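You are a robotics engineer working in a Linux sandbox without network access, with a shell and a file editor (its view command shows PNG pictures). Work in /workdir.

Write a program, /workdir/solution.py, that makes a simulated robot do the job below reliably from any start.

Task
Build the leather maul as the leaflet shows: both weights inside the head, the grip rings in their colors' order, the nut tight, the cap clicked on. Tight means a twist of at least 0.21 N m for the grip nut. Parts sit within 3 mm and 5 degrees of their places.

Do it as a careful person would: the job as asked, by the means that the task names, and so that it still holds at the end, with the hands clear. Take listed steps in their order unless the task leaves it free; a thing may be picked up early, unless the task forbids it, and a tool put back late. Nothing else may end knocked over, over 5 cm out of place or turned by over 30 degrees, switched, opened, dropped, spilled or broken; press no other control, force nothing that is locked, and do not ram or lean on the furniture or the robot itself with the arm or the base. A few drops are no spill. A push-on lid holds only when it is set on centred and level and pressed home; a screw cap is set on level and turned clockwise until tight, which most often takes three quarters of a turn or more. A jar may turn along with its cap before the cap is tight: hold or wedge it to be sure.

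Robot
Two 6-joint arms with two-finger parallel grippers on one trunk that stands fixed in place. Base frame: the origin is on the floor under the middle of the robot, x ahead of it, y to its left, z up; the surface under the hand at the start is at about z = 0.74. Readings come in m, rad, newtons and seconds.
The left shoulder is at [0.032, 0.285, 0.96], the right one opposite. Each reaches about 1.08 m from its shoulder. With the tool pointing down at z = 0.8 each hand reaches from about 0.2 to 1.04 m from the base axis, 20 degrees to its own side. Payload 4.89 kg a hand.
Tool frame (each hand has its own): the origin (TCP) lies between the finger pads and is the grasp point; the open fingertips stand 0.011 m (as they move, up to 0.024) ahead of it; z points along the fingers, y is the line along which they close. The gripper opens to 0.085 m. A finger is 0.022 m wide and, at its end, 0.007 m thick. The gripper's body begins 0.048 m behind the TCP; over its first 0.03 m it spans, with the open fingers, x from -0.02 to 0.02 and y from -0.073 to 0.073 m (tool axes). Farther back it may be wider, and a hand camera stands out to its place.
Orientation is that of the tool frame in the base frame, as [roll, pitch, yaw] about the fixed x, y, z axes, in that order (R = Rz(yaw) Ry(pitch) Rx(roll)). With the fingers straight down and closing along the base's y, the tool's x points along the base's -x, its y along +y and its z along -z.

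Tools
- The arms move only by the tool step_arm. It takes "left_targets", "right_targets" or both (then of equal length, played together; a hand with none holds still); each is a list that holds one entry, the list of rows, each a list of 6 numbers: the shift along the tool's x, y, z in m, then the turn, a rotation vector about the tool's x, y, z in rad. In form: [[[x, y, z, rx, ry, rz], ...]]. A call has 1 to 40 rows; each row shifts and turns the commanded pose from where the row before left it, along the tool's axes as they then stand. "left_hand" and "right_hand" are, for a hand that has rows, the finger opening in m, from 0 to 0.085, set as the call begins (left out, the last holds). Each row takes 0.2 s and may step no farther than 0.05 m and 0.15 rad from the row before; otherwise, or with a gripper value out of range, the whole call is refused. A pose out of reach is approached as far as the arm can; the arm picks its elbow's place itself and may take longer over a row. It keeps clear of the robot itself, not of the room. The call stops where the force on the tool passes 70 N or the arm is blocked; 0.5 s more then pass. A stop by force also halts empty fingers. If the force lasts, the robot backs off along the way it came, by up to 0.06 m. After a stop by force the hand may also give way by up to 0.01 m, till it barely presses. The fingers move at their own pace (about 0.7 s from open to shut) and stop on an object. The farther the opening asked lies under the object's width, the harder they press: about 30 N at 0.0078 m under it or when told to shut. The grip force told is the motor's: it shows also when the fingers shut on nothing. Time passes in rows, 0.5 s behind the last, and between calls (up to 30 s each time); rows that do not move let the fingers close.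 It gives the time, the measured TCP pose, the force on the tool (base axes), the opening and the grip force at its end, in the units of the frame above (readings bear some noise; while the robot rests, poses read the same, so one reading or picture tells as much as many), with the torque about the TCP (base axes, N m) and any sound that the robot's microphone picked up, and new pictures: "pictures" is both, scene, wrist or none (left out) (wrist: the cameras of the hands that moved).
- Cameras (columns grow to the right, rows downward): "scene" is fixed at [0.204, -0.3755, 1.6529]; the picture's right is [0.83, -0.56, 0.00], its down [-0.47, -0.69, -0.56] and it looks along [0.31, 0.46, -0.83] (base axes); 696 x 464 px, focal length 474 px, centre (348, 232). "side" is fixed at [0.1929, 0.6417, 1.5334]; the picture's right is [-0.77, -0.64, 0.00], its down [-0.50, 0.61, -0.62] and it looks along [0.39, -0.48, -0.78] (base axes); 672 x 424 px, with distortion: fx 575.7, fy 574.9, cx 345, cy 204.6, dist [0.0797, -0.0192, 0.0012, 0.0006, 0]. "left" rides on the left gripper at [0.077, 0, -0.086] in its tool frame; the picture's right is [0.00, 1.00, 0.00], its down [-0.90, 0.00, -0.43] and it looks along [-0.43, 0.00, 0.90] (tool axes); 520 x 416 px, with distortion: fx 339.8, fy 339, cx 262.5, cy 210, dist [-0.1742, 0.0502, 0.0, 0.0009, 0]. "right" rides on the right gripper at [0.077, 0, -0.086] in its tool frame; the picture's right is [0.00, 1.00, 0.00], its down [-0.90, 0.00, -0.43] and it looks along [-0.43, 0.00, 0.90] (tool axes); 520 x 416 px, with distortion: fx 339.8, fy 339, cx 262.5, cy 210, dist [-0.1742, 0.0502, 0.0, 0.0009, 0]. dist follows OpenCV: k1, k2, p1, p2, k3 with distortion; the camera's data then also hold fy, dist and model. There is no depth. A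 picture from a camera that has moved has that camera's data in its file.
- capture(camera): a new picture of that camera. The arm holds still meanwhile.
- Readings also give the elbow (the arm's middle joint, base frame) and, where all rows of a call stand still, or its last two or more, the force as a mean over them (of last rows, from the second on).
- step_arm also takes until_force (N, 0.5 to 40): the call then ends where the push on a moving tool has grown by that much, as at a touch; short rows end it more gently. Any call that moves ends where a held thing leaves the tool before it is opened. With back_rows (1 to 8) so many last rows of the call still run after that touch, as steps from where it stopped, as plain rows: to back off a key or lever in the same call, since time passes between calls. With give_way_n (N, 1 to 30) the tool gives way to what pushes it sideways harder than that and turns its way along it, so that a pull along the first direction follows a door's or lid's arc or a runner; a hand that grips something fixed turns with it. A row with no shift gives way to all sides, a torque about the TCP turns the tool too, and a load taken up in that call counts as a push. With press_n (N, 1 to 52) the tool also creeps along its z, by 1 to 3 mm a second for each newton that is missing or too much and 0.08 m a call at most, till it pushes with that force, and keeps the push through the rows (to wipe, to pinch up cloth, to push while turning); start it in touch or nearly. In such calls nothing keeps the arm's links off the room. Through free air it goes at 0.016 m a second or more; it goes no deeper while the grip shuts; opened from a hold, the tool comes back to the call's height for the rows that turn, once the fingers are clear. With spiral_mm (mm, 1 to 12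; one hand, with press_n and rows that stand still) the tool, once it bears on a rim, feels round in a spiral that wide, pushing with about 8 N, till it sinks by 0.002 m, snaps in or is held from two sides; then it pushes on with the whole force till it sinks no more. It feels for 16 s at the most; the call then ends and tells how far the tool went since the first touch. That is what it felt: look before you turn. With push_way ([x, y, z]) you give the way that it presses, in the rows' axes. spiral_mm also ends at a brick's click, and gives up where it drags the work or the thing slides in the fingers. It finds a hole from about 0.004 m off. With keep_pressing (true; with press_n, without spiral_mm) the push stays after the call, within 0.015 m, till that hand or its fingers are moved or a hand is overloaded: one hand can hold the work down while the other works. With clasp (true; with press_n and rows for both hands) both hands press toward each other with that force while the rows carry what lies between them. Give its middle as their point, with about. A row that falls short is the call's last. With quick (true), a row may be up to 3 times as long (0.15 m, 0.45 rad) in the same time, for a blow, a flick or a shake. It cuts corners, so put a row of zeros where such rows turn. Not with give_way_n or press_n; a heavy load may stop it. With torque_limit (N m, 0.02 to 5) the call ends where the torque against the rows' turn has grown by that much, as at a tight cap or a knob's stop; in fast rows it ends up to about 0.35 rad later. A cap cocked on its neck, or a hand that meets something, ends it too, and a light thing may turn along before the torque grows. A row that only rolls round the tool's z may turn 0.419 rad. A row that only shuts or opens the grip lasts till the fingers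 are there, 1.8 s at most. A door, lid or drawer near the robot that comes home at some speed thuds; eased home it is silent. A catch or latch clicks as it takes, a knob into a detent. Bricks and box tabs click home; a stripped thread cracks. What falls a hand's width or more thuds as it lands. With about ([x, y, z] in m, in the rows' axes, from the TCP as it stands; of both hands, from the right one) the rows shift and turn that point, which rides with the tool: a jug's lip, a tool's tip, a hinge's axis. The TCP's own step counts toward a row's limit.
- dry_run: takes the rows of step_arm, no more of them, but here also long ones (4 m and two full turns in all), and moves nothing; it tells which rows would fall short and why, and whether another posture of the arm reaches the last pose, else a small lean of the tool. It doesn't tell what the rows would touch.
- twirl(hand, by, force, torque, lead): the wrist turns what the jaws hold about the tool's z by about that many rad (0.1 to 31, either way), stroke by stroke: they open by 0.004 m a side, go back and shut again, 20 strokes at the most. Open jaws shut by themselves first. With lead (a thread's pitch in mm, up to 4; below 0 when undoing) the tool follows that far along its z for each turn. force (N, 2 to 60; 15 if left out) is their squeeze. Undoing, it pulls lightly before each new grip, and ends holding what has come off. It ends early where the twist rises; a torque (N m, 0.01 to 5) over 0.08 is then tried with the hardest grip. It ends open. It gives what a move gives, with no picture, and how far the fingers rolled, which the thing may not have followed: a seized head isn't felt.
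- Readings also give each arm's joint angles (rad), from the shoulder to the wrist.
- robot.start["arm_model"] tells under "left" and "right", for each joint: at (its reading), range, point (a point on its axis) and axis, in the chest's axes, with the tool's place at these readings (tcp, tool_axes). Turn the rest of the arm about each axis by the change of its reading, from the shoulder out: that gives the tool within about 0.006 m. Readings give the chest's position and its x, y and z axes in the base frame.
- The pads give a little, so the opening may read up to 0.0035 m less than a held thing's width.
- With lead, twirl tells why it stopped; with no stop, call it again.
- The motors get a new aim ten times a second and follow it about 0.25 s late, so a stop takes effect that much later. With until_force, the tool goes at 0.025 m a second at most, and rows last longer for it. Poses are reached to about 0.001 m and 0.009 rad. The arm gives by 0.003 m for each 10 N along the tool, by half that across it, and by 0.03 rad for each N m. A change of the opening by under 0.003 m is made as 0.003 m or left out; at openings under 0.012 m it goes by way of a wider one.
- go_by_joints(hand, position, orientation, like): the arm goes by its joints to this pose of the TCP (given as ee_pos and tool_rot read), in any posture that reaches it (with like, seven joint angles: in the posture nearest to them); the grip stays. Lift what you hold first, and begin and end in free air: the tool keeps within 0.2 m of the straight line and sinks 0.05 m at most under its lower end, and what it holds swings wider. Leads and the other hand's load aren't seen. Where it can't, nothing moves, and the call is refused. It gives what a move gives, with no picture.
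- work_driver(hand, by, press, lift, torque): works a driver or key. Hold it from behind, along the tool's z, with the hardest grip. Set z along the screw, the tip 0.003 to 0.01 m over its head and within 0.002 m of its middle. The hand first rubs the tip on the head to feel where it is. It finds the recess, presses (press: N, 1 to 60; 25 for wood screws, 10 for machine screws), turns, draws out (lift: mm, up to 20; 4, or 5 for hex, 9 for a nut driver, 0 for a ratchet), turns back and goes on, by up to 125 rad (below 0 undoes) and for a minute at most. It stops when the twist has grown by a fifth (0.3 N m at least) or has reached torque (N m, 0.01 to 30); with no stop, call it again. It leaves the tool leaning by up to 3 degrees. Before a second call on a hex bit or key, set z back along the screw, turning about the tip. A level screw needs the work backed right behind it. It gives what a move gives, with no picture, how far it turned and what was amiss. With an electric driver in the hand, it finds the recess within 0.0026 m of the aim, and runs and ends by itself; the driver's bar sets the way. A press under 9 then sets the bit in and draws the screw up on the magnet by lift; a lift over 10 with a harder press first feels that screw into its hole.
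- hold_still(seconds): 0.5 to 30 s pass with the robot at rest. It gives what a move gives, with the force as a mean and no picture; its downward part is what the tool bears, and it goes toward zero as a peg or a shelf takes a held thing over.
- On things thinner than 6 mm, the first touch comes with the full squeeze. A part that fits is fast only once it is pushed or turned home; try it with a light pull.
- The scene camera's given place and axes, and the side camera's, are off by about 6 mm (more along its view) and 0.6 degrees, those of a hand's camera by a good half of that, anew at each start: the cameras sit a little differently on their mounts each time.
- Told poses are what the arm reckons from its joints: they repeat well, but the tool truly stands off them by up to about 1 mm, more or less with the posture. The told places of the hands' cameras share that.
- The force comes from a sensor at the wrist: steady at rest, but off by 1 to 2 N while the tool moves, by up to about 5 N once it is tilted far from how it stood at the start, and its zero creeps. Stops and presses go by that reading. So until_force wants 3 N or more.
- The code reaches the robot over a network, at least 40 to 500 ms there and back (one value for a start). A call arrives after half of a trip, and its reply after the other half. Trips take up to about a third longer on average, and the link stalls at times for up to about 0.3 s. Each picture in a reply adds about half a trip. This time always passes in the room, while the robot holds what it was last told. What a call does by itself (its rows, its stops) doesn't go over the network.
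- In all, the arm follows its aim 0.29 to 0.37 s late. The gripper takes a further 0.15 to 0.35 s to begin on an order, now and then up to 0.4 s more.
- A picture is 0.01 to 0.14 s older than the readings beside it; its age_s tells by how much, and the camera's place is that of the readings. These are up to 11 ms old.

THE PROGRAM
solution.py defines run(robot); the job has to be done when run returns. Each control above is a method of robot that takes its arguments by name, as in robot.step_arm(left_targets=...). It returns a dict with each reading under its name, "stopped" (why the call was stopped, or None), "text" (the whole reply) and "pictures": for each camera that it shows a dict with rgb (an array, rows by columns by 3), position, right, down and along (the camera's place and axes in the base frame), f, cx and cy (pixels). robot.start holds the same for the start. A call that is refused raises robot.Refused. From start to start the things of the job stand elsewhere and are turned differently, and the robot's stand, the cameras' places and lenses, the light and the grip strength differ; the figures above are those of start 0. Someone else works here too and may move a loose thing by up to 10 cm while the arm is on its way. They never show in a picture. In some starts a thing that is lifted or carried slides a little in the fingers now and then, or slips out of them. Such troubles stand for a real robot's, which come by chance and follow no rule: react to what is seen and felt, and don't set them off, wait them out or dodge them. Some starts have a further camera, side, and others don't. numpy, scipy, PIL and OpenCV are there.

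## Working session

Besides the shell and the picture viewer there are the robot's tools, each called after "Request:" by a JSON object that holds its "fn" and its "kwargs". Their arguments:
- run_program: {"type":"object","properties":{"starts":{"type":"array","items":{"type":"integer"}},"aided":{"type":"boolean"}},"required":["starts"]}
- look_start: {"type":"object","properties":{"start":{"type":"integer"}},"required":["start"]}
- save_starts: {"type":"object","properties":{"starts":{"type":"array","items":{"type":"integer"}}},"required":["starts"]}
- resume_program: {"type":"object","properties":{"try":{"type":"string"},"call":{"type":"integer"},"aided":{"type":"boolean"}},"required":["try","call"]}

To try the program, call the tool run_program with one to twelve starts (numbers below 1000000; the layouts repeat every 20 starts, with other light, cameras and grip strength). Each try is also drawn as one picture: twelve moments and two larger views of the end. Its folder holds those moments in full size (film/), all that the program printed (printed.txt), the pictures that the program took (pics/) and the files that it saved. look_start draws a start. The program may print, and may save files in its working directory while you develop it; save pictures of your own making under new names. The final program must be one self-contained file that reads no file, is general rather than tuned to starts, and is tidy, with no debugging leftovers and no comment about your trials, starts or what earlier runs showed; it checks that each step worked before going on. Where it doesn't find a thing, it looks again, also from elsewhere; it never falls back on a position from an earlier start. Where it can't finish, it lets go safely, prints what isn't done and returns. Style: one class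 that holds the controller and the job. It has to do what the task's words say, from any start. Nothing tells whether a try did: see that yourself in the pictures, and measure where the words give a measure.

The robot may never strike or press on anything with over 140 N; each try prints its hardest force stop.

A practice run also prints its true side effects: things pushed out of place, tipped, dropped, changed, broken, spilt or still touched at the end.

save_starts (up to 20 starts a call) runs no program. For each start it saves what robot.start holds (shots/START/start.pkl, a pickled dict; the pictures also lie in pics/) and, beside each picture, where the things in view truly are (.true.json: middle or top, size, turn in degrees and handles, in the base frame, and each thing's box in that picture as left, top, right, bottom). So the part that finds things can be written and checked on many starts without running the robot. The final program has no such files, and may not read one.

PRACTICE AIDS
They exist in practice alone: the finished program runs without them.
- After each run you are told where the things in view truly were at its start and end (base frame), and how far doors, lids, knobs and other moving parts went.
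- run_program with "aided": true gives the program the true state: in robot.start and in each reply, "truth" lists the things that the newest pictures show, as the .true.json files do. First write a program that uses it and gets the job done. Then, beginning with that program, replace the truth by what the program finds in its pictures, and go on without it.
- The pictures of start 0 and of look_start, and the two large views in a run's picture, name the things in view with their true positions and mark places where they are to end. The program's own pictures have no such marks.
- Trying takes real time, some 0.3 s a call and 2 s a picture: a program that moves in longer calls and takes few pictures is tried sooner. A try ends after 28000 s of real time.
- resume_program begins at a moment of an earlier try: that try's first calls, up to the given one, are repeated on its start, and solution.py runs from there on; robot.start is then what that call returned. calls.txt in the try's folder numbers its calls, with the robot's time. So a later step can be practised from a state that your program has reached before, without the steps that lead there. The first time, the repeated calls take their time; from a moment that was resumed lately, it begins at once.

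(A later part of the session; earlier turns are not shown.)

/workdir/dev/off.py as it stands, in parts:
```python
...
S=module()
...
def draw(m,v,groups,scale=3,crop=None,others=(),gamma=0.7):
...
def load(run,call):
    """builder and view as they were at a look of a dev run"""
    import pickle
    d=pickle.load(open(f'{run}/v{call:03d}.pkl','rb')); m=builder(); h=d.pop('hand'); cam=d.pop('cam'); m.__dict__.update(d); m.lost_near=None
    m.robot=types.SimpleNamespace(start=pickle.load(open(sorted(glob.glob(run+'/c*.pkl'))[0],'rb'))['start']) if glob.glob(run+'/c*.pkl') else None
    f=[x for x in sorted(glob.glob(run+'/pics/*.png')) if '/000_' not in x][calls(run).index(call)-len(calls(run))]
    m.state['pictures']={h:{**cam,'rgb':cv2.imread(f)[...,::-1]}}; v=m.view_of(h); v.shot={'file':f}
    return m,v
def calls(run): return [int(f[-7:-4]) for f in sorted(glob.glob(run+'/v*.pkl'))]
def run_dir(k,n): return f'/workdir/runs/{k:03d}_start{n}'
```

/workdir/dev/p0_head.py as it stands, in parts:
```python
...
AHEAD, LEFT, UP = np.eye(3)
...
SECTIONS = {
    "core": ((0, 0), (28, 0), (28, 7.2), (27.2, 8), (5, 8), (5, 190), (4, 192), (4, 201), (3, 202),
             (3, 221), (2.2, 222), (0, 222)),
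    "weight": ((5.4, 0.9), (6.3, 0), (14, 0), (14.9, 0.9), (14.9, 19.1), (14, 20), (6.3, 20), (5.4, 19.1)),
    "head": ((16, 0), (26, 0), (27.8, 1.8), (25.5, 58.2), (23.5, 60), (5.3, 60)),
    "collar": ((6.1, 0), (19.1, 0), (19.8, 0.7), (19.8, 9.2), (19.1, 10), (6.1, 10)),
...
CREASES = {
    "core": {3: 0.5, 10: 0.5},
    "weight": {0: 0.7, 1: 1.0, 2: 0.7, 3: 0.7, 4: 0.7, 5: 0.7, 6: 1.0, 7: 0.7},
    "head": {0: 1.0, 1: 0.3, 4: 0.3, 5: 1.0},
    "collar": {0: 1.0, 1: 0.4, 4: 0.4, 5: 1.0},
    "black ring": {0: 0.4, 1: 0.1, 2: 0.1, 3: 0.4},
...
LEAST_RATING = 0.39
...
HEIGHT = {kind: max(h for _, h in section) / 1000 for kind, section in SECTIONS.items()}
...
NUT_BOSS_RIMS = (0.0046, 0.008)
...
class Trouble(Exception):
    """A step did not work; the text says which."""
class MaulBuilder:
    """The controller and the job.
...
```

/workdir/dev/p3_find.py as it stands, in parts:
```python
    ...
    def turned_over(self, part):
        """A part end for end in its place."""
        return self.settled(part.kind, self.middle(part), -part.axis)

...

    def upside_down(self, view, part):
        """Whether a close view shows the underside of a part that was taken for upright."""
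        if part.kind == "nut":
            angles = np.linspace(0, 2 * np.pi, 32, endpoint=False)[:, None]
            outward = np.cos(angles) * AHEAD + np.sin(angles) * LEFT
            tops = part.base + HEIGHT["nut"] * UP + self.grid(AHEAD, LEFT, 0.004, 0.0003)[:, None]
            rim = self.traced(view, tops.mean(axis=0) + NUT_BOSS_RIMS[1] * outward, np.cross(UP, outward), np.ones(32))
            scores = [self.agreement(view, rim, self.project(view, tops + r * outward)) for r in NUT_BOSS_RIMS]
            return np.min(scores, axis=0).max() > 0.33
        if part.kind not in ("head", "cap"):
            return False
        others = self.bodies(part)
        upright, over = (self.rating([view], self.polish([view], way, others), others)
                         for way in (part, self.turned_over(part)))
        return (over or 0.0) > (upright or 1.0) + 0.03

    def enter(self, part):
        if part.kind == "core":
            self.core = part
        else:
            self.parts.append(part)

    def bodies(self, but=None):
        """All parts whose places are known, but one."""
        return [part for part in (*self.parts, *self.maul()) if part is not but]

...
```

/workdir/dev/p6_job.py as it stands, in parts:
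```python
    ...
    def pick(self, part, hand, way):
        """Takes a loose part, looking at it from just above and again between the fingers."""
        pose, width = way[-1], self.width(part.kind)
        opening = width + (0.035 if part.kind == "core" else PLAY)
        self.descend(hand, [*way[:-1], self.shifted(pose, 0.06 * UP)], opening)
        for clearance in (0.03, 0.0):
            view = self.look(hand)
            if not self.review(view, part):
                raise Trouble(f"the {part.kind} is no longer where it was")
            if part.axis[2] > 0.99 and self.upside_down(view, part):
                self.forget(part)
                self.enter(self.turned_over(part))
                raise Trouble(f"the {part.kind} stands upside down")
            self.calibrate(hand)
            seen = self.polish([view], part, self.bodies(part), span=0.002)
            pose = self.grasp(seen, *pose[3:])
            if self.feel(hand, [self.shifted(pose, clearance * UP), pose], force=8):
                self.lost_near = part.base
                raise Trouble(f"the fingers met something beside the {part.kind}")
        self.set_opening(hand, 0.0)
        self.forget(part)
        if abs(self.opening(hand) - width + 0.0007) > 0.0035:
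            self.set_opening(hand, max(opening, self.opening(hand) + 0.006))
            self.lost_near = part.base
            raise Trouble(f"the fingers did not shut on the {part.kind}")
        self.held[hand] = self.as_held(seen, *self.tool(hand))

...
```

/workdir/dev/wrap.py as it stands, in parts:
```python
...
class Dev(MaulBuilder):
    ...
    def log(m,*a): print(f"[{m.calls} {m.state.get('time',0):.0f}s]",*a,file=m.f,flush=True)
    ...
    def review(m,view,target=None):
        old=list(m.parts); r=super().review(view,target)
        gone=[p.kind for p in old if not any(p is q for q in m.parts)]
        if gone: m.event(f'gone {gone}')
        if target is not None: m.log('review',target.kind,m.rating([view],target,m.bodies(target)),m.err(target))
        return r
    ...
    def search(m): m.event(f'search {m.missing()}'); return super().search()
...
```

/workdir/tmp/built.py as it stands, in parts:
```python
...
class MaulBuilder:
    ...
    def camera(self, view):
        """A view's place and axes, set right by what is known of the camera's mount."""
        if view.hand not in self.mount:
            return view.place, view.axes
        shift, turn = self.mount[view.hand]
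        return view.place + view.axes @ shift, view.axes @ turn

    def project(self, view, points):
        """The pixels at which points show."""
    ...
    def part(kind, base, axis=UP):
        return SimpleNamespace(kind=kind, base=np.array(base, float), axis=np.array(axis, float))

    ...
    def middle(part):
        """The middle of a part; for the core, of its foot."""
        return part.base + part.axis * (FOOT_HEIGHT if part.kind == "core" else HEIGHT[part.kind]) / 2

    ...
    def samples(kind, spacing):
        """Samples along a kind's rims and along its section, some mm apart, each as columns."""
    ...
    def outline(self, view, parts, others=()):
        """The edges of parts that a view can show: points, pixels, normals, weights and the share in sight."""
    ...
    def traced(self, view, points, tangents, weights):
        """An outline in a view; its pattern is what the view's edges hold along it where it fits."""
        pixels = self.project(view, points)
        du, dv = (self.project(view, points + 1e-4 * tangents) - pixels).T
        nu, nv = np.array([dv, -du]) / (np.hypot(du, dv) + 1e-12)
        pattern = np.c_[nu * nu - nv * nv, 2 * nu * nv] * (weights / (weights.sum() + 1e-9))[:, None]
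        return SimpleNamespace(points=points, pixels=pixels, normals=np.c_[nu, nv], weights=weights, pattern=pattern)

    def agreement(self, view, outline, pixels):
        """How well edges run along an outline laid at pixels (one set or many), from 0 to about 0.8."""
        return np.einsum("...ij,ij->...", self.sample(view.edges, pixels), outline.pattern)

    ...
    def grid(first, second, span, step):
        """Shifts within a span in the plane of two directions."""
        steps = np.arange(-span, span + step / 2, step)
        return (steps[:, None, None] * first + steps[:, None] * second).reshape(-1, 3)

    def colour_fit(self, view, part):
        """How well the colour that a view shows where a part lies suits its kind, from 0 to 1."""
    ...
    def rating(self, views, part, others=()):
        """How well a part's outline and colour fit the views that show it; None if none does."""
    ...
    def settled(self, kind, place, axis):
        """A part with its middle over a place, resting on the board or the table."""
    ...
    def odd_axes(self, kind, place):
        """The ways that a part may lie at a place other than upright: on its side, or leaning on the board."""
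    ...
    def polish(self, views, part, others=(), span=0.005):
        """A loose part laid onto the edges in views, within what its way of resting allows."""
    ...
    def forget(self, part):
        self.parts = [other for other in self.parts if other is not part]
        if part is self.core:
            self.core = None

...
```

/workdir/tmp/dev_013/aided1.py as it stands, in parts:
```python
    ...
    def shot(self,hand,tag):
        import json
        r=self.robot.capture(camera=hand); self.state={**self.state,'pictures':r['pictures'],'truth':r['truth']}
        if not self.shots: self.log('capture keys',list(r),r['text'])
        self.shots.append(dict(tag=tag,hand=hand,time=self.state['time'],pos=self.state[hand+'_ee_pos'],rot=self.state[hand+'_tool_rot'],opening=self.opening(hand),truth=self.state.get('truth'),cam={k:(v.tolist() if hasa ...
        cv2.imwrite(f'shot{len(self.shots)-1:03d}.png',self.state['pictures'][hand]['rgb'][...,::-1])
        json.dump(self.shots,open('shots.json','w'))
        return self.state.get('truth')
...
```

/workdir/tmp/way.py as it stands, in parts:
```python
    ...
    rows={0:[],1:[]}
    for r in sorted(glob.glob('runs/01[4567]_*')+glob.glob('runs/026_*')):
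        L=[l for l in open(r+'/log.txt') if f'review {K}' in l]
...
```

```bash
cd /workdir; awk -F'[][ ]' '$2>=84 && $2<=150' runs/027_start156/log.txt | grep -E '=====|!!|stock|review|held|seat|lower' | cut -c1-220; grep -h twirl runs/027_*/log.txt | cut -c1-30,95-260
```

```text
[84 253s] stock 8 views 61 s missing [] ['brown ring [ 0.654 -0.396  0.768] [-0.97  0.26 -0.  ] 0.59', 'nut [ 0.74  -0.219  0.766] [-0.97 -0.25 -0.  ] 0.47', 'weight [0.567 0.191 0.767] [-0.25  0.97  0.  ] 0.41', 'core [
[84 253s] !! odd ['brown ring[-1.   0.3 -0. ]0.59', 'nut[-1.  -0.2 -0. ]0.47', 'weight[-0.2  1.   0. ]0.41'][]
[85 286s] ===== pick weight left [ 0. 53.] [0.6081 0.0951 0.7519] [0. 0. 1.]
[88 299s] review weight 0.639645052742495 err [ 1.3 -0.8 -0.1] tilt 0.0/0
[90 303s] review weight 0.5672719919952092 err [ 0.6  0.3 -0.1] tilt 0.0/0
[94 311s] held 0.71 slid [ 1.2 -0.3 -1. ] err [0.9 0.6 1.7] tilt 0.1/1
[97 324s] lower met 1.4 aim 0.008
[101 331s] seat weight 0.66 0.4 0.0084 err [0.6 0.  0.3] tilt 0.0/0
[101 331s] ===== pick weight left [105.  45.] [0.5686 0.1915 0.7668] [-0.2655  0.9641  0.0025]
[104 343s] review weight 0.31757627986301595 err [ 0.2 -0.6 -0.4] tilt 89.8/90
[106 348s] review weight 0.43130236898040225 err [-0.2 -0.3 -0.1] tilt 89.5/90
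[108 352s] !! set down weight
[109 354s]     l 21  [0.5633 0.204  1.03   1.7159 0.597 ] F [-0.1, 0.0, 0.0] tq 0.06 op 0.0 29.6 heard: thud | stopped in row 8 (left hand): the held thing left the tool; the commanded pose is now the measured one
[109 354s] !! heard: thud | stopped in row 8 (left hand): the held thing left the tool; the commanded pose is now the measured one
[110 356s] !! TROUBLE the weight slipped out of the fingers
[110 356s] !! search ['weight']
[114 367s] stock 2 views 6 s missing [] ['weight [0.553 0.198 0.752] [0. 0. 1.] 0.42']
[114 367s] ===== pick weight left [-30.  53.] [0.5527 0.198  0.7519] [0. 0. 1.]
[117 386s] review weight 0.29528663101200314 err [ 4.9 -1.2 -5.1] tilt 0.0/90
[119 391s] !! gone ['weight']
[119 391s] review weight 0.18899261369749717 err [ 4.9 -1.2 -5.1] tilt 0.0/90
[119 391s] !! TROUBLE the weight is no longer where it was
[120 393s] !! search ['weight']
[124 402s] stock 2 views 7 s missing [] ['weight [0.553 0.198 0.752] [0. 0. 1.] 0.40']
[124 402s] ===== pick weight left [-30.  53.] [0.5528 0.1983 0.7519] [0. 0. 1.]
[127 423s] review weight 0.28979052185872295 err [ 5.1 -1.  -5.1] tilt 0.0/90
[129 427s] !! gone ['weight']
[129 427s] review weight 0.20113315744100002 err [ 5.1 -1.  -5.1] tilt 0.0/90
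[129 427s] !! TROUBLE the weight is no longer where it was
[130 429s] !! search ['weight']
[134 438s] stock 2 views 7 s missing [] ['weight [0.553 0.198 0.752] [0. 0. 1.] 0.41']
[134 438s] ===== pick weight left [-30.  53.] [0.5532 0.1981 0.7519] [0. 0. 1.]
[137 458s] review weight 0.2967492386392326 err [ 5.4 -1.  -5.1] tilt 0.0/90
[139 463s] !! gone ['weight']
[139 463s] review weight 0.18892231034912926 err [ 5.4 -1.  -5.1] tilt 0.0/90
[139 463s] !! TROUBLE the weight is no longer where it was
[140 466s] !! search ['weight']
[144 473s] stock 2 views 5 s missing [] ['weight [0.553 0.198 0.752] [0. 0. 1.] 0.40']
[144 473s] ===== pick weight left [-30.  53.] [0.5529 0.198  0.7519] [0. 0. 1.]
[147 492s] review weight 0.28942955258642084 err [ 5.1 -1.2 -5.1] tilt 0.0/90
[149 497s] !! gone ['weight']
[149 497s] review weight 0.17077517413115548 err [ 5.1 -1.2 -5.1] tilt 0.0/90
[149 497s] !! TROUBLE the weight is no longer where it was
[150 499s] !! search ['weight']
[357 1225s] twirl {'hand': 'le: 1.25} [0.5843 0.136  0.983  0.0066 0.003 ] [0.12, 0.07, 0.0] fingers rolled: 6.283 | strokes: 4
[358 1255s] twirl {'hand': 'le: 1.25} [ 0.5844  0.1366  0.9821  0.0056 -0.005 ] [0.15, 0.01, 0.0] fingers rolled: 6.283 | strokes: 4
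[364 1296s] twirl {'hand': 'le: 1.25} [0.5836 0.1364 0.9801 0.0045 0.012 ] [0.16, 0.06, 0.0] fingers rolled: 6.283 | strokes: 4
[365 1327s] twirl {'hand': 'le: 1.25} [0.584  0.1361 0.9789 0.0015 0.012 ] [0.17, 0.06, 0.0] fingers rolled: 6.283 | strokes: 4
[371 1368s] twirl {'hand': 'le: 1.25} [ 0.5824  0.1364  0.9765  0.0016 -0.007 ] [0.12, 0.04, -0.01] fingers rolled: 6.283 | strokes: 4
[372 1406s] twirl {'hand': 'le: 1.25} [ 0.583   0.1361  0.9752  0.0137 -0.012 ] [0.13, -0.03, -0.01] fingers rolled: 6.283 | strokes: 5
[408 1487s] twirl {'hand': 'le: 1.25} [ 0.584   0.1364  0.9754 -0.3416 -0.002 ] [0.14, 0.05, -0.03] fingers rolled: 0.279 | strokes: 2 | stopped: the twist at the wrist rose to the torque asked fo
[275 846s] twirl {'hand': 'rig: 1.25} [ 0.5921 -0.0451  0.9835  0.0035  0.007 ] [-0.14, -0.02, 0.02] fingers rolled: 6.283 | strokes: 4
[276 875s] twirl {'hand': 'rig: 1.25} [ 0.5926 -0.0453  0.983   0.0064  0.009 ] [-0.14, -0.04, 0.0] fingers rolled: 6.283 | strokes: 4
[282 913s] twirl {'hand': 'rig: 1.25} [ 0.5929 -0.0448  0.9794 -0.0056 -0.002 ] [-0.06, -0.08, -0.01] fingers rolled: 6.283 | strokes: 4
[283 943s] twirl {'hand': 'rig: 1.25} [ 0.5926 -0.0444  0.978  -0.0067 -0.005 ] [-0.1, 0.02, -0.01] fingers rolled: 6.283 | strokes: 4
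[289 981s] twirl {'hand': 'rig: 1.25} [ 0.5916 -0.0443  0.9775  0.0086  0.    ] [-0.16, 0.01, 0.02] fingers rolled: 6.283 | strokes: 4
[290 1010s] twirl {'hand': 'ri': 1.25} [ 0.5921 -0.045   0.9771  0.0014  0.007 ] [-0.23, -0.04, 0.01] fingers rolled: 6.283 | strokes: 4
[283 868s] twirl {'hand': 'lef 1.25} [ 0.4899  0.1768  0.9822 -0.0016  0.    ] [-0.03, -0.12, 0.0] fingers rolled: 6.283 | strokes: 4
[284 899s] twirl {'hand': 'lef 1.25} [ 0.4901  0.1769  0.9812 -0.0016 -0.002 ] [-0.06, -0.17, 0.01] fingers rolled: 6.283 | strokes: 4
[290 938s] twirl {'hand': 'lef 1.25} [0.4898 0.1764 0.9798 0.0036 0.    ] [-0.05, -0.23, 0.0] fingers rolled: 6.283 | strokes: 4
[291 968s] twirl {'hand': 'lef 1.25} [ 0.4895  0.1764  0.9793 -0.0016  0.004 ] [-0.09, -0.14, -0.02] fingers rolled: 6.283 | strokes: 4
[297 1006s] twirl {'hand': 'le: 1.25} [0.4898 0.1764 0.9771 0.0035 0.007 ] [-0.1, -0.17, -0.01] fingers rolled: 6.283 | strokes: 4
[298 1036s] twirl {'hand': 'le: 1.25} [0.4898 0.1764 0.9767 0.0086 0.003 ] [-0.07, -0.23, -0.01] fingers rolled: 6.283 | strokes: 4
[300 938s] twirl {'hand': 'rig: 1.25} [ 0.5791 -0.1649  0.9833  0.0036  0.002 ] [0.14, -0.05, 0.04] fingers rolled: 6.283 | strokes: 4
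[301 970s] twirl {'hand': 'rig: 1.25} [ 0.5786 -0.165   0.983   0.0035 -0.005 ] [0.14, -0.08, 0.01] fingers rolled: 6.283 | strokes: 4
[307 1010s] twirl {'hand': 'ri': 1.25} [ 0.5787 -0.165   0.98    0.0085  0.005 ] [0.15, -0.07, 0.01] fingers rolled: 6.283 | strokes: 4
[308 1041s] twirl {'hand': 'ri': 1.25} [ 0.5792 -0.165   0.9796  0.0125  0.003 ] [0.19, -0.05, 0.02] fingers rolled: 6.283 | strokes: 4
[314 1081s] twirl {'hand': 'ri': 1.25} [ 0.5785 -0.165   0.9777  0.0027 -0.005 ] [0.17, -0.01, -0.01] fingers rolled: 6.283 | strokes: 4
[315 1113s] twirl {'hand': 'ri': 1.25} [ 0.5785 -0.1651  0.9777  0.0056 -0.004 ] [0.19, -0.01, 0.01] fingers rolled: 6.283 | strokes: 4
[314 932s] twirl {'hand': 'rig: 1.25} [ 0.6221  0.0343  0.9813 -0.0056 -0.003 ] [0.06, 0.1, 0.02] fingers rolled: 6.283 | strokes: 4
[315 962s] twirl {'hand': 'rig: 1.25} [ 0.6227  0.0338  0.9805 -0.0015 -0.004 ] [0.01, 0.05, 0.01] fingers rolled: 6.283 | strokes: 4
[321 999s] twirl {'hand': 'rig: 1.25} [ 0.6234  0.0345  0.9786 -0.0037 -0.007 ] [0.0, 0.03, 0.0] fingers rolled: 6.283 | strokes: 4
[322 1029s] twirl {'hand': 'ri': 1.25} [ 0.6225  0.0344  0.9776 -0.0038 -0.007 ] [0.02, 0.02, 0.03] fingers rolled: 6.283 | strokes: 4
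[358 1115s] twirl {'hand': 'ri': 1.25} [ 0.6227  0.0345  0.9765  0.0016 -0.003 ] [0.05, 0.09, 0.0] fingers rolled: 6.283 | strokes: 4
[359 1151s] twirl {'hand': 'ri': 1.25} [ 0.6229  0.0344  0.9756  0.5985 -0.005 ] [-0.1, 0.08, 0.03] fingers rolled: 5.253 | strokes: 5 | stopped: the twist at the wrist rose to the torque asked fo
```

```bash
cd /workdir; cat > tmp/wpics.py <<'EOF'
import sys; sys.path.insert(0,'dev')
from off import *
ims=[];ims2=[]
def crop(im,px,half,s=1):
    u,w=int(px[0]*s),int(px[1]*s); im=cv2.copyMakeBorder(im,400,400,400,400,0); half*=s
    return cv2.resize(im[w+400-half:w+400+half,u+400-half:u+400+half],(300,300),interpolation=cv2.INTER_CUBIC)
run=run_dir(27,156); print(calls(run))
for c,half in ((104,60),(106,80),(112,35),(114,35),(117,60),(119,80)):
    m,v=load(run,c); t=[t for t in m.state['truth'] if t['name']=='maul weight' and t['tilt']>45][0]; print(t); px=m.project(v,np.array(t['centre']))
    ims.append(crop(cv2.imread(v.shot['file']),px,half))
    opts=[]
    for ax in [S.UP,*m.odd_axes('weight',np.array(t['centre']))]:
        p=m.polish([v],m.settled('weight',np.array(t['centre']),ax)); opts.append((m.rating([v],p) or 0,p))
    print(c,np.array([o[0] for o in opts])); p=max(opts,key=lambda o:o[0])[1]; print(p.axis,1000*(m.middle(p)-t['centre']),m.colour_fit(v,p))
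    ims2.append(crop(draw(m,v,[[p]],scale=4),px,half,4))
cv2.imwrite('tmp/nutpics.png',np.vstack([np.hstack(ims),np.hstack(ims2)]))
EOF
OMP_NUM_THREADS=1 python3 tmp/wpics.py
```

```text
[3, 5, 7, 9, 12, 14, 16, 18, 28, 30, 42, 44, 56, 58, 69, 71, 73, 75, 78, 80, 82, 84, 88, 90, 94, 101, 104, 106, 112, 114, 117, 119, 122, 124, 127, 129, 132, 134, 137, 139, 142, 144, 147, 149, 152, 154, 157, 159, 162, 164, 167, 169, 172, 174, 177, 180, 182, 185, 187, 190, 192, 195, 197]
{'name': 'maul weight', 'centre': [0.565, 0.201, 0.767], 'size': [0.03, 0.03, 0.02], 'yaw': -165.0, 'tilt': 90, 'foot_top_z': [0.752, 0.782]}
104 [0.37 0.3  0.37 0.3  0.23 0.2  0.12 0.14 0.31 0.14 0.17 0.2  0.23 0.37 0.42 0.38 0.38]
[-0.54 -0.    0.84] [  1.12  -0.91 -11.35] 0.9849995089338057
{'name': 'maul weight', 'centre': [0.565, 0.201, 0.767], 'size': [0.03, 0.03, 0.02], 'yaw': -165.0, 'tilt': 90, 'foot_top_z': [0.752, 0.782]}
106 [0.18 0.19 0.27 0.17 0.16 0.1  0.12 0.16 0.43 0.21 0.06 0.01 0.09 0.27 0.3  0.3  0.32]
[-0.27  0.96  0.01] [-0.2  -0.29 -0.02] 1.0
{'name': 'maul weight', 'centre': [0.553, 0.196, 0.767], 'size': [0.03, 0.03, 0.02], 'yaw': 12.0, 'tilt': 90, 'foot_top_z': [0.748, 0.786]}
112 [0.45 0.42 0.33 0.29 0.22 0.21 0.18 0.24 0.34 0.24 0.16 0.18 0.34 0.46 0.43 0.39 0.36]
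[-0.22  0.01  0.97] [  1.91   0.02 -12.44] 1.0
{'name': 'maul weight', 'centre': [0.553, 0.196, 0.767], 'size': [0.03, 0.03, 0.02], 'yaw': 12.0, 'tilt': 90, 'foot_top_z': [0.748, 0.786]}
114 [0.42 0.36 0.36 0.22 0.19 0.16 0.17 0.3  0.43 0.1  0.02 0.16 0.25 0.41 0.35 0.32 0.28]
[-0.22  0.97  0.01] [ 0.64 -0.86 -0.18] 1.0
{'name': 'maul weight', 'centre': [0.553, 0.196, 0.767], 'size': [0.03, 0.03, 0.02], 'yaw': 12.0, 'tilt': 90, 'foot_top_z': [0.748, 0.786]}
117 [0.3  0.16 0.21 0.17 0.15 0.11 0.12 0.23 0.35 0.11 0.08 0.11 0.15 0.21 0.19 0.21 0.19]
[-0.23  0.97  0.  ] [ 0.51 -0.7  -0.29] 1.0
{'name': 'maul weight', 'centre': [0.553, 0.196, 0.767], 'size': [0.03, 0.03, 0.02], 'yaw': 12.0, 'tilt': 90, 'foot_top_z': [0.748, 0.786]}
119 [0.19 0.14 0.24 0.15 0.08 0.06 0.1  0.19 0.42 0.15 0.06 0.12 0.17 0.18 0.18 0.19 0.21]
[-0.2   0.98 -0.01] [ 0.5   0.04 -0.39] 1.0
```

View /workdir/tmp/nutpics.png

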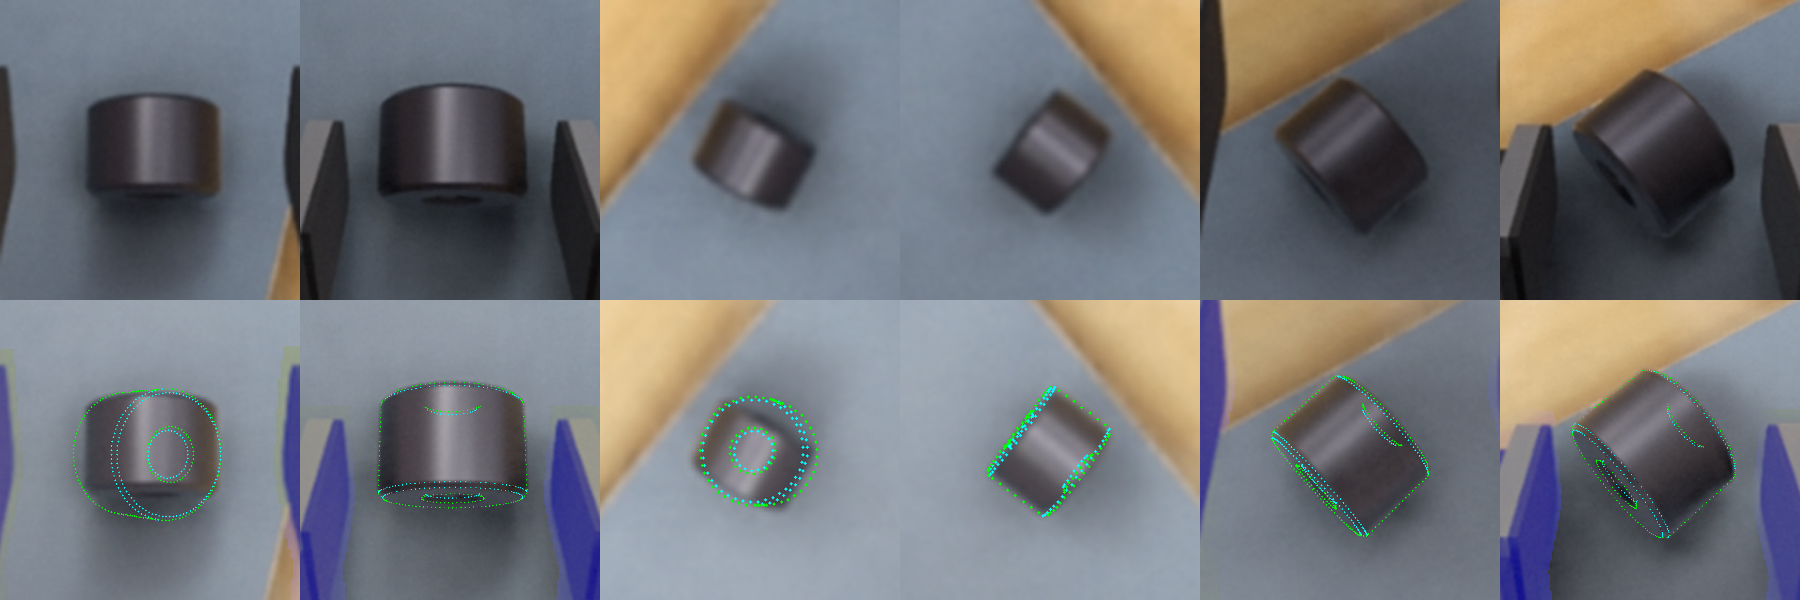

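```bash
cd /workdir; cat > tmp/wset.py <<'EOF'
import sys,re,pickle; sys.path.insert(0,'dev')
from off import *
rows=[]
for r in sorted(glob.glob('runs/01[34567]_*')+glob.glob('runs/02[67]_*')):
    cs=calls(r); n=0
    for i,c in enumerate(cs):
        d=pickle.load(open(f'{r}/v{c:03d}.pkl','rb'))
        if d['built']>1 or d['held']: continue
        for t in d['state'].get('truth') or []:
            if t['name']=='maul weight' and t['centre'][2]<0.769 and (t['tilt']>80 or (t['tilt'] in(0,180) and int(r.split('start')[1])%3==0)): rows.append((r,c,i,t))
print(len(rows),sum(80<t['tilt']<100 for *_,t in rows)); pickle.dump(rows,open('tmp/wset.pkl','wb'))
from collections import Counter
print(Counter(r for r,_,_,t in rows if 80<t['tilt']<100))
EOF
OMP_NUM_THREADS=1 python3 tmp/wset.py
```

```text
717 89
Counter({'runs/027_start156': 50, 'runs/026_start136': 13, 'runs/013_start34': 11, 'runs/015_start54': 11, 'runs/026_start130': 4})
```

```bash
cd /workdir; cat > tmp/wvar.py <<'EOF'
import sys,re,pickle; sys.path.insert(0,'dev')
from off import *
rows=pickle.load(open('tmp/wset.pkl','rb'))
V={'now':(S.SECTIONS['weight'],S.CREASES['weight']),
 'plainhole':(((5.9,0),(14,0),(14.9,0.9),(14.9,19.1),(14,20),(5.9,20)),{0:1,1:.7,2:.7,3:.7,4:.7,5:1}),
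 'plainhole_w':(((5.9,0),(14,0),(14.9,0.9),(14.9,19.1),(14,20),(5.9,20)),{0:1,1:.3,2:.3,3:.3,4:.3,5:1}),
 'hole5.5_w':(((5.5,0),(14,0),(14.9,0.9),(14.9,19.1),(14,20),(5.5,20)),{0:1,1:.3,2:.3,3:.3,4:.3,5:1}),
 'hole6.3_w':(((6.3,0),(14,0),(14.9,0.9),(14.9,19.1),(14,20),(6.3,20)),{0:1,1:.3,2:.3,3:.3,4:.3,5:1}),
 'onerim':(((5.9,0),(14.3,0),(14.9,0.6),(14.9,19.4),(14.3,20),(5.9,20)),{0:1,1:.5,4:.5,5:1}),
}
res={k:[] for k in V}; seen=0
sel=[x for j,x in enumerate(rows) if (80<x[3]['tilt']<100 and not('156' in x[0] and x[1]>125)) or (not 80<x[3]['tilt']<100 and j%3==0)]
for r,c,i,t in sel[int(sys.argv[1])::2]:
    try: m,v=load(r,c)
    except Exception: continue
    if not m.mount: 
        m2,_=load(r,calls(r)[9]); m.mount=m2.mount; m.board=m2.board
    C=np.array(t['centre']); lying=80<t['tilt']<100
    if m.outline(v,[m.settled('weight',C,S.UP)]).share<0.9: continue
    dist=np.linalg.norm(m.camera(v)[0]-C)
    for k,(sec,cr) in V.items():
        S.SECTIONS['weight'],S.CREASES['weight']=sec,cr; S.MaulBuilder.samples.cache_clear()
        up=m.polish([v],m.settled('weight',C,S.UP)); ru=m.rating([v],up) or 0
        ly=[m.polish([v],m.settled('weight',C,ax)) for ax in m.odd_axes('weight',C)[:12:1 if lying else 3]]; rl=max(m.rating([v],p) or 0 for p in ly)
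        res[k].append((lying,dist,ru,rl,*(1000*(m.middle(up)-C))[:2]))
pickle.dump(res,open(f'tmp/wvar{sys.argv[1]}.pkl','wb'))
EOF
(OMP_NUM_THREADS=1 timeout 560 python3 tmp/wvar.py 0 & OMP_NUM_THREADS=1 timeout 560 python3 tmp/wvar.py 1; wait)
cat > tmp/wrep.py <<'EOF'
import pickle,numpy as np
np.set_printoptions(precision=2,suppress=True,linewidth=170)
a,b=(pickle.load(open(f'/workdir/tmp/wvar{i}.pkl','rb')) for i in (0,1))
for k in a:
    x=np.array(a[k]+b[k]); print(k)
    for ly in (0,1):
        for far in (1,0):
            y=x[(x[:,0]==ly)&((x[:,1]>0.25)==far)]
            if len(y): print('   ','lying' if ly else 'upright','far' if far else 'near',len(y),'up',np.percentile(y[:,2],[0,10,50,100]),'lie',np.percentile(y[:,3],[0,10,50,100]),'diff',np.percentile(y[:,2]-y[:,3],[0,10,50,90,100]),'err',np.median(np.hypot(y[:,4],y[:,5])).round(2))
EOF
python3 tmp/wrep.py
```

```text
now
    upright far 74 up [0.54 0.61 0.66 0.76] lie [0.2  0.23 0.27 0.44] diff [0.22 0.32 0.4  0.46 0.48] err 0.96
    upright near 35 up [0.53 0.58 0.61 0.77] lie [0.13 0.14 0.17 0.27] diff [0.33 0.41 0.43 0.5  0.54] err 0.82
    lying far 18 up [0.28 0.3  0.33 0.45] lie [0.36 0.38 0.44 0.54] diff [-0.22 -0.21 -0.1   0.01  0.08] err 2.17
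    lying near 15 up [0.18 0.2  0.22 0.37] lie [0.35 0.37 0.49 0.58] diff [-0.37 -0.33 -0.25 -0.1   0.  ] err 4.11
plainhole
    upright far 74 up [0.53 0.59 0.65 0.75] lie [0.19 0.22 0.27 0.47] diff [0.24 0.28 0.37 0.45 0.48] err 0.97
    upright near 35 up [0.49 0.56 0.59 0.77] lie [0.15 0.17 0.19 0.3 ] diff [0.27 0.36 0.4  0.47 0.5 ] err 0.84
    lying far 18 up [0.32 0.33 0.37 0.48] lie [0.43 0.48 0.55 0.68] diff [-0.34 -0.33 -0.19 -0.05  0.04] err 2.1
    lying near 15 up [0.15 0.23 0.25 0.4 ] lie [0.43 0.49 0.58 0.72] diff [-0.43 -0.42 -0.33 -0.16 -0.04] err 4.08
plainhole_w
    upright far 74 up [0.54 0.6  0.66 0.78] lie [0.22 0.26 0.3  0.51] diff [0.23 0.28 0.35 0.43 0.47] err 0.94
    upright near 35 up [0.47 0.52 0.6  0.79] lie [0.16 0.19 0.21 0.35] diff [0.23 0.32 0.38 0.44 0.5 ] err 0.86
    lying far 18 up [0.33 0.33 0.36 0.47] lie [0.48 0.53 0.61 0.73] diff [-0.39 -0.38 -0.25 -0.1  -0.01] err 2.09
    lying near 15 up [0.12 0.21 0.25 0.4 ] lie [0.46 0.52 0.59 0.74] diff [-0.47 -0.46 -0.36 -0.21 -0.06] err 4.21
hole5.5_w
    upright far 74 up [0.54 0.6  0.66 0.79] lie [0.23 0.26 0.3  0.52] diff [0.23 0.27 0.34 0.43 0.46] err 0.95
    upright near 35 up [0.4  0.46 0.53 0.77] lie [0.16 0.19 0.21 0.36] diff [0.15 0.25 0.32 0.41 0.46] err 0.91
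    lying far 18 up [0.33 0.34 0.36 0.47] lie [0.49 0.5  0.6  0.73] diff [-0.39 -0.37 -0.25 -0.1  -0.03] err 1.98
    lying near 15 up [0.09 0.2  0.24 0.39] lie [0.47 0.52 0.59 0.74] diff [-0.5  -0.48 -0.36 -0.21 -0.07] err 4.18
hole6.3_w
    upright far 74 up [0.53 0.6  0.66 0.78] lie [0.22 0.26 0.3  0.5 ] diff [0.22 0.28 0.35 0.42 0.47] err 0.99
    upright near 35 up [0.55 0.59 0.65 0.8 ] lie [0.17 0.19 0.21 0.34] diff [0.36 0.38 0.43 0.49 0.53] err 0.82
    lying far 18 up [0.32 0.33 0.35 0.47] lie [0.49 0.53 0.61 0.72] diff [-0.38 -0.37 -0.25 -0.1  -0.01] err 2.18
    lying near 15 up [0.18 0.22 0.26 0.4 ] lie [0.45 0.52 0.58 0.74] diff [-0.47 -0.44 -0.33 -0.21 -0.05] err 3.85
onerim
    upright far 74 up [0.54 0.6  0.67 0.79] lie [0.23 0.27 0.31 0.51] diff [0.16 0.27 0.34 0.41 0.5 ] err 0.98
    upright near 35 up [0.52 0.54 0.61 0.77] lie [0.16 0.19 0.23 0.38] diff [0.28 0.32 0.38 0.45 0.48] err 0.85
    lying far 18 up [0.33 0.34 0.36 0.48] lie [0.5  0.53 0.63 0.72] diff [-0.37 -0.35 -0.27 -0.12 -0.03] err 2.13
    lying near 15 up [0.16 0.23 0.27 0.4 ] lie [0.42 0.43 0.59 0.71] diff [-0.45 -0.44 -0.29 -0.16 -0.04] err 3.95
```

```bash
cd /workdir; python3 - <<'EOF'
import re
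def sub(f,a,b):
    s=open(f).read(); assert s.count(a)==1,(f,a,s.count(a)); open(f,'w').write(s.replace(a,b))
sub('dev/p0_head.py','''    "weight": ((5.4, 0.9), (6.3, 0), (14, 0), (14.9, 0.9), (14.9, 19.1), (14, 20), (6.3, 20), (5.4, 19.1)),''','''    "weight": ((6.3, 0), (14, 0), (14.9, 0.9), (14.9, 19.1), (14, 20), (6.3, 20)),''')
sub('dev/p0_head.py','''    "weight": {0: 0.7, 1: 1.0, 2: 0.7, 3: 0.7, 4: 0.7, 5: 0.7, 6: 1.0, 7: 0.7},''','''    "weight": {0: 1.0, 1: 0.3, 2: 0.3, 3: 0.3, 4: 0.3, 5: 1.0},''')
s=open('dev/p3_find.py').read()
a=s.index('    def upside_down('); b=s.index('    def enter(')
s=s[:a]+'''    def boss_shows(self, view, nut):
        """Whether a close view shows the boss of the underside on top of a nut that was taken for upright."""
        angles = np.linspace(0, 2 * np.pi, 32, endpoint=False)[:, None]
        outward = np.cos(angles) * AHEAD + np.sin(angles) * LEFT
        tops = nut.base + HEIGHT["nut"] * UP + self.grid(AHEAD, LEFT, 0.004, 0.0003)[:, None]
        rim = self.traced(view, tops.mean(axis=0) + NUT_BOSS_RIMS[1] * outward, np.cross(UP, outward), np.ones(32))
        scores = [self.agreement(view, rim, self.project(view, tops + radius * outward)) for radius in NUT_BOSS_RIMS]
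        return np.min(scores, axis=0).max() > 0.33

    def other_way(self, view, part):
        """A small part as a close view shows it, if it plainly rests otherwise than was thought; else None."""
        others, upright = self.bodies(part), part.axis[2] > 0.99
        seen = self.polish([view], part, others)
        rating = self.rating([view], seen, others)
        if part.kind == "core" or rating is None:
            return None
        if upright and part.kind == "nut" and self.boss_shows(view, seen):
            return self.turned_over(seen)
        axes, lead = [-UP] if upright and part.kind in ("head", "cap") else [], 0.03
        if rating < 0.45:
            axes, lead = [UP, *axes, *self.odd_axes(part.kind, part.base)], 0.1
        ways = [self.polish([view], self.settled(part.kind, self.middle(part), axis), others) for axis in axes]
        ratings = [self.rating([view], way, others) or 0.0 for way in ways]
        return ways[np.argmax(ratings)] if max([0.0, *ratings]) > max(rating + lead, LEAST_RATING) else None

'''+s[b:]
open('dev/p3_find.py','w').write(s)
sub('dev/p6_job.py','''            if not self.review(view, part):
                raise Trouble(f"the {part.kind} is no longer where it was")
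            if part.axis[2] > 0.99 and self.upside_down(view, part):
                self.forget(part)
                self.enter(self.turned_over(part))
                raise Trouble(f"the {part.kind} stands upside down")
''','''            otherwise = self.other_way(view, part)
            if otherwise:
                self.forget(part)
                self.enter(otherwise)
                raise Trouble(f"the {part.kind} rests otherwise than it seemed to")
            if not self.review(view, part):
                raise Trouble(f"the {part.kind} is no longer where it was")
''')
EOF
cat > tmp/way5.py <<'EOF'
import sys,re,time; sys.path.insert(0,'dev')
from off import *
from collections import Counter
cnt=Counter(); low=[]
runs=sorted(glob.glob('runs/01[4567]_*')+glob.glob('runs/02[67]_*'))[int(sys.argv[1])::2]
for r in runs:
    tgt=None
    for l in open(r+'/log.txt'):
        x=re.search(r'===== pick ([a-z ]+) (left|right) \[.*?\] \[(.*?)\] \[(.*?)\]',l)
        if x: tgt=(x.group(1),np.array(x.group(3).split(),float))
        x=re.match(r'\[(\d+) .*review ([a-z ]+) ([\d.]+|None)',l)
        if not x or x.group(2)=='core': continue
        c,K=int(x.group(1)),x.group(2); old=float(x.group(3).replace('None','0')); tl=re.search(r'tilt ([\d.]+)/(\d+)',l)
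        plain=tl and float(tl.group(1))<1 and tl.group(2) in('0','180')
        if plain and old>0.55 and K not in('weight','nut','cap'): continue
        try: m,v=load(r,c)
        except Exception: continue
        ps=[p for p in m.parts if p.kind==K]
        if not ps: continue
        p=min(ps,key=lambda p:np.linalg.norm(p.base-tgt[1])); t0=time.time(); o=m.other_way(v,p); dt=time.time()-t0
        new=m.rating([v],m.polish([v],p,m.bodies(p)),m.bodies(p))
        cnt[K,bool(plain),o is not None]+=1
        if o is not None or (new or 0)<0.45: print(r,c,K,f'old {old:.2f} new {new or 0:.2f}',tl and tl.group(0),'->',o and (o.axis.round(2),round(m.rating([v],o,m.bodies(p)) or 0,2)),f'{dt:.1f}s',flush=True)
        if tl and 80<int(tl.group(2))<100 and p.axis[2]<0.3:
            m.forget(p); q=m.settled(K,m.middle(p),S.UP); m.enter(q); o=m.other_way(v,q); ru=m.rating([v],m.polish([v],q,m.bodies(q)),m.bodies(q))
            ok=o is not None and abs(o.axis@p.axis)>0.97; cnt['fooled',K,bool(ok)]+=1
            if not ok: print('   fooled',r,c,K,f'lying {new or 0:.2f} upright {ru or 0:.2f}',o and o.axis.round(2),p.axis.round(2))
print(sorted(cnt.items(),key=str))
EOF
(OMP_NUM_THREADS=1 timeout 560 python3 tmp/way5.py 0 > tmp/w0.txt 2>&1 & OMP_NUM_THREADS=1 timeout 560 python3 tmp/way5.py 1 > tmp/w1.txt 2>&1; wait); cat tmp/w0.txt tmp/w1.txt
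```

```text
runs/015_start40 217 pommel old 0.48 new 0.41 tilt 0.0/0 -> None 0.4s
runs/015_start46 216 pommel old 0.08 new 0.01 tilt 89.0/0 -> None 0.4s
runs/015_start58 72 weight old 0.13 new -0.04 tilt 67.5/0 -> None 0.6s
runs/015_start58 109 weight old 0.14 new -0.05 tilt 67.8/0 -> None 0.5s
runs/017_start80 28 nut old 0.39 new 0.39 tilt 180.0/0 -> (array([0., 0., 1.]), np.float64(0.7)) 0.7s
runs/017_start80 30 nut old 0.32 new 0.32 tilt 180.0/0 -> (array([0., 0., 1.]), np.float64(0.53)) 1.0s
runs/017_start80 62 cap old 0.10 new 0.26 tilt 180.0/0 -> (array([0., 0., 1.]), np.float64(0.78)) 0.8s
runs/017_start80 67 head old 0.10 new 0.17 tilt 180.0/0 -> (array([0., 0., 1.]), np.float64(0.76)) 0.9s
runs/017_start83 61 cap old 0.09 new 0.17 tilt 180.0/0 -> (array([0., 0., 1.]), np.float64(0.79)) 0.9s
runs/026_start130 303 nut old 0.66 new 0.66 tilt 0.0/180 -> (array([-0., -0., -1.]), np.float64(0.4)) 0.0s
runs/026_start130 305 nut old 0.41 new 0.41 tilt 0.0/180 -> (array([-0., -0., -1.]), np.float64(0.31)) 0.0s
   fooled runs/026_start136 305 nut lying 0.47 upright 0.25 [-0. -0. -1.] [-0.97 -0.26 -0.  ]
runs/026_start32 250 pommel old 0.45 new 0.45 tilt 0.0/0 -> None 0.8s
runs/027_start141 40 head old 0.03 new 0.03 tilt 90.0/90 -> None 0.8s
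   fooled runs/027_start141 40 head lying 0.03 upright 0.03 None [-0.96 -0.26 -0.  ]
   fooled runs/027_start148 43 head lying 0.69 upright 0.00 None [-0.71 -0.71 -0.01]
runs/027_start148 86 head old 0.32 new 0.32 tilt 0.0/180 -> (array([ 0.,  0., -1.]), np.float64(0.76)) 1.0s
runs/027_start150 247 nut old 0.42 new 0.42 tilt 89.9/90 -> None 0.4s
   fooled runs/027_start150 247 nut lying 0.42 upright 0.29 [-0. -0. -1.] [-0.73 -0.69 -0.  ]
runs/027_start153 276 nut old 0.45 new 0.45 tilt 90.3/90 -> None 0.7s
runs/027_start153 278 nut old 0.38 new 0.38 tilt 90.2/90 -> None 0.6s
   fooled runs/027_start153 278 nut lying 0.38 upright 0.20 [-0. -0. -1.] [-0.96 -0.26 -0.01]
[(('black ring', False, False), 2), (('black ring', True, False), 1), (('brown ring', False, False), 2), (('cap', False, False), 2), (('cap', False, True), 2), (('cap', True, False), 36), (('fooled', 'black ring', True), 2), (('fooled', 'head', False), 2), (('fooled', 'head', True), 7), (('fooled', 'nut', False), 3), (('fooled', 'nut', True), 11), (('fooled', 'red ring', True), 12), (('fooled', 'weight', True), 4), (('head', False, False), 11), (('head', False, True), 1), (('head', True, True), 1), (('nut', False, False), 16), (('nut', False, True), 2), (('nut', True, False), 36), (('nut', True, True), 2), (('pommel', False, False), 1), (('pommel', True, False), 8), (('red ring', False, False), 12), (('weight', False, False), 6), (('weight', True, False), 94)]
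runs/015_start41 240 nut old 0.12 new -0.06 tilt 60.6/90 -> None 0.7s
runs/015_start41 264 nut old 0.02 new -0.05 tilt 61.0/90 -> None 0.5s
runs/016_start66 237 nut old 0.45 new 0.45 tilt 91.0/90 -> None 0.6s
   fooled runs/016_start66 239 nut lying 0.46 upright 0.12 None [-0.38  0.92 -0.02]
runs/016_start66 248 nut old 0.22 new 0.27 tilt 90.0/90 -> None 0.6s
   fooled runs/016_start66 248 nut lying 0.27 upright 0.07 None [0.26 0.97 0.  ]
runs/016_start66 266 nut old 0.37 new 0.37 tilt 91.2/90 -> None 0.8s
   fooled runs/016_start66 266 nut lying 0.37 upright 0.14 None [ 0.28  0.96 -0.01]
runs/016_start66 276 nut old 0.30 new 0.30 tilt 90.8/90 -> None 0.5s
   fooled runs/016_start66 276 nut lying 0.30 upright 0.11 None [-0.26  0.97 -0.01]
runs/016_start66 286 nut old 0.41 new 0.41 tilt 91.1/90 -> None 0.8s
runs/017_start81 29 cap old 0.26 new 0.27 tilt 180.0/0 -> (array([0., 0., 1.]), np.float64(0.82)) 0.6s
runs/017_start93 28 head old 0.08 new 0.17 tilt 180.0/0 -> (array([0., 0., 1.]), np.float64(0.81)) 1.2s
runs/017_start93 35 cap old 0.29 new 0.29 tilt 180.0/0 -> (array([0., 0., 1.]), np.float64(0.83)) 0.8s
   fooled runs/017_start93 47 cap lying 0.52 upright 0.59 None [-0.26 -0.97  0.  ]
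   fooled runs/017_start93 61 cap lying 0.51 upright 0.61 None [-0.71 -0.71  0.  ]
runs/017_start93 63 cap old 0.44 new 0.44 tilt 89.9/90 -> None 0.6s
   fooled runs/017_start93 75 cap lying 0.58 upright 0.58 None [-0.71 -0.71  0.  ]
runs/017_start93 77 cap old 0.40 new 0.40 tilt 89.9/90 -> None 0.4s
runs/026_start123 277 pommel old 0.40 new 0.40 tilt 89.7/90 -> None 0.4s
   fooled runs/026_start129 437 cap lying 0.79 upright 0.49 None [-0.71 -0.71  0.  ]
   fooled runs/026_start129 450 cap lying 0.81 upright 0.50 None [-0.71 -0.71  0.  ]
   fooled runs/026_start131 388 cap lying 0.81 upright 0.60 None [-0.71 -0.7  -0.01]
   fooled runs/026_start41 390 cap lying 0.77 upright 0.60 None [0.26 0.97 0.  ]
   fooled runs/027_start156 104 weight lying 0.45 upright 0.39 None [-0.27  0.96  0.  ]
runs/027_start156 117 weight old 0.30 new 0.30 tilt 0.0/90 -> (array([-0.23,  0.97,  0.  ]), np.float64(0.5)) 0.4s
runs/027_start156 119 weight old 0.19 new 0.20 tilt 0.0/90 -> (array([-0.2 ,  0.98, -0.  ]), np.float64(0.57)) 0.3s
runs/027_start156 127 weight old 0.29 new 0.30 tilt 0.0/90 -> (array([-0.23,  0.97,  0.01]), np.float64(0.52)) 0.3s
runs/027_start156 129 weight old 0.20 new 0.22 tilt 0.0/90 -> (array([-0.2 ,  0.98, -0.  ]), np.float64(0.56)) 0.4s
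runs/027_start156 137 weight old 0.30 new 0.31 tilt 0.0/90 -> (array([-0.23,  0.97,  0.  ]), np.float64(0.51)) 0.3s
runs/027_start156 139 weight old 0.19 new 0.20 tilt 0.0/90 -> (array([-0.2 ,  0.98, -0.01]), np.float64(0.56)) 0.4s
runs/027_start156 147 weight old 0.29 new 0.30 tilt 0.0/90 -> (array([-0.23,  0.97,  0.  ]), np.float64(0.51)) 0.4s
runs/027_start156 149 weight old 0.17 new 0.20 tilt 0.0/90 -> (array([-0.2 ,  0.98, -0.  ]), np.float64(0.56)) 0.4s
runs/027_start156 157 weight old 0.31 new 0.32 tilt 0.0/90 -> (array([-0.22,  0.98, -0.  ]), np.float64(0.46)) 0.4s
runs/027_start156 159 weight old 0.16 new 0.19 tilt 0.0/90 -> (array([-0.2 ,  0.98, -0.01]), np.float64(0.53)) 0.4s
runs/027_start156 167 weight old 0.29 new 0.29 tilt 0.0/90 -> (array([-0.23,  0.97,  0.  ]), np.float64(0.52)) 0.4s
runs/027_start156 169 weight old 0.14 new 0.21 tilt 0.0/90 -> (array([-0.2 ,  0.98, -0.  ]), np.float64(0.55)) 0.4s
runs/027_start156 177 weight old 0.24 new 0.38 tilt 89.7/90 -> None 0.4s
   fooled runs/027_start156 177 weight lying 0.38 upright 0.35 None [-0.22  0.97  0.01]
runs/027_start156 185 weight old 0.28 new 0.29 tilt 0.0/90 -> (array([-0.22,  0.98,  0.  ]), np.float64(0.51)) 0.4s
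runs/027_start156 187 weight old 0.18 new 0.20 tilt 0.0/90 -> (array([-0.2 ,  0.98, -0.01]), np.float64(0.55)) 0.5s
runs/027_start156 195 weight old 0.28 new 0.29 tilt 0.0/90 -> (array([-0.22,  0.97,  0.  ]), np.float64(0.51)) 0.4s
runs/027_start156 197 weight old 0.17 new 0.23 tilt 0.0/90 -> (array([-0.2 ,  0.98, -0.  ]), np.float64(0.56)) 0.4s
[(('black ring', False, False), 2), (('black ring', True, False), 1), (('brown ring', False, False), 2), (('cap', False, False), 22), (('cap', False, True), 2), (('cap', True, False), 48), (('collar', False, False), 2), (('collar', True, False), 1), (('cream ring', False, False), 2), (('fooled', 'black ring', True), 2), (('fooled', 'cap', False), 7), (('fooled', 'cap', True), 11), (('fooled', 'collar', True), 2), (('fooled', 'cream ring', True), 2), (('fooled', 'head', True), 4), (('fooled', 'nut', False), 4), (('fooled', 'nut', True), 11), (('fooled', 'pommel', True), 2), (('fooled', 'red ring', True), 2), (('fooled', 'weight', False), 2), (('fooled', 'weight', True), 3), (('head', False, False), 4), (('head', False, True), 1), (('nut', False, False), 21), (('nut', True, False), 40), (('pommel', False, False), 2), (('pommel', True, False), 3), (('red ring', False, False), 6), (('weight', False, False), 5), (('weight', False, True), 16), (('weight', True, False), 84)]
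```

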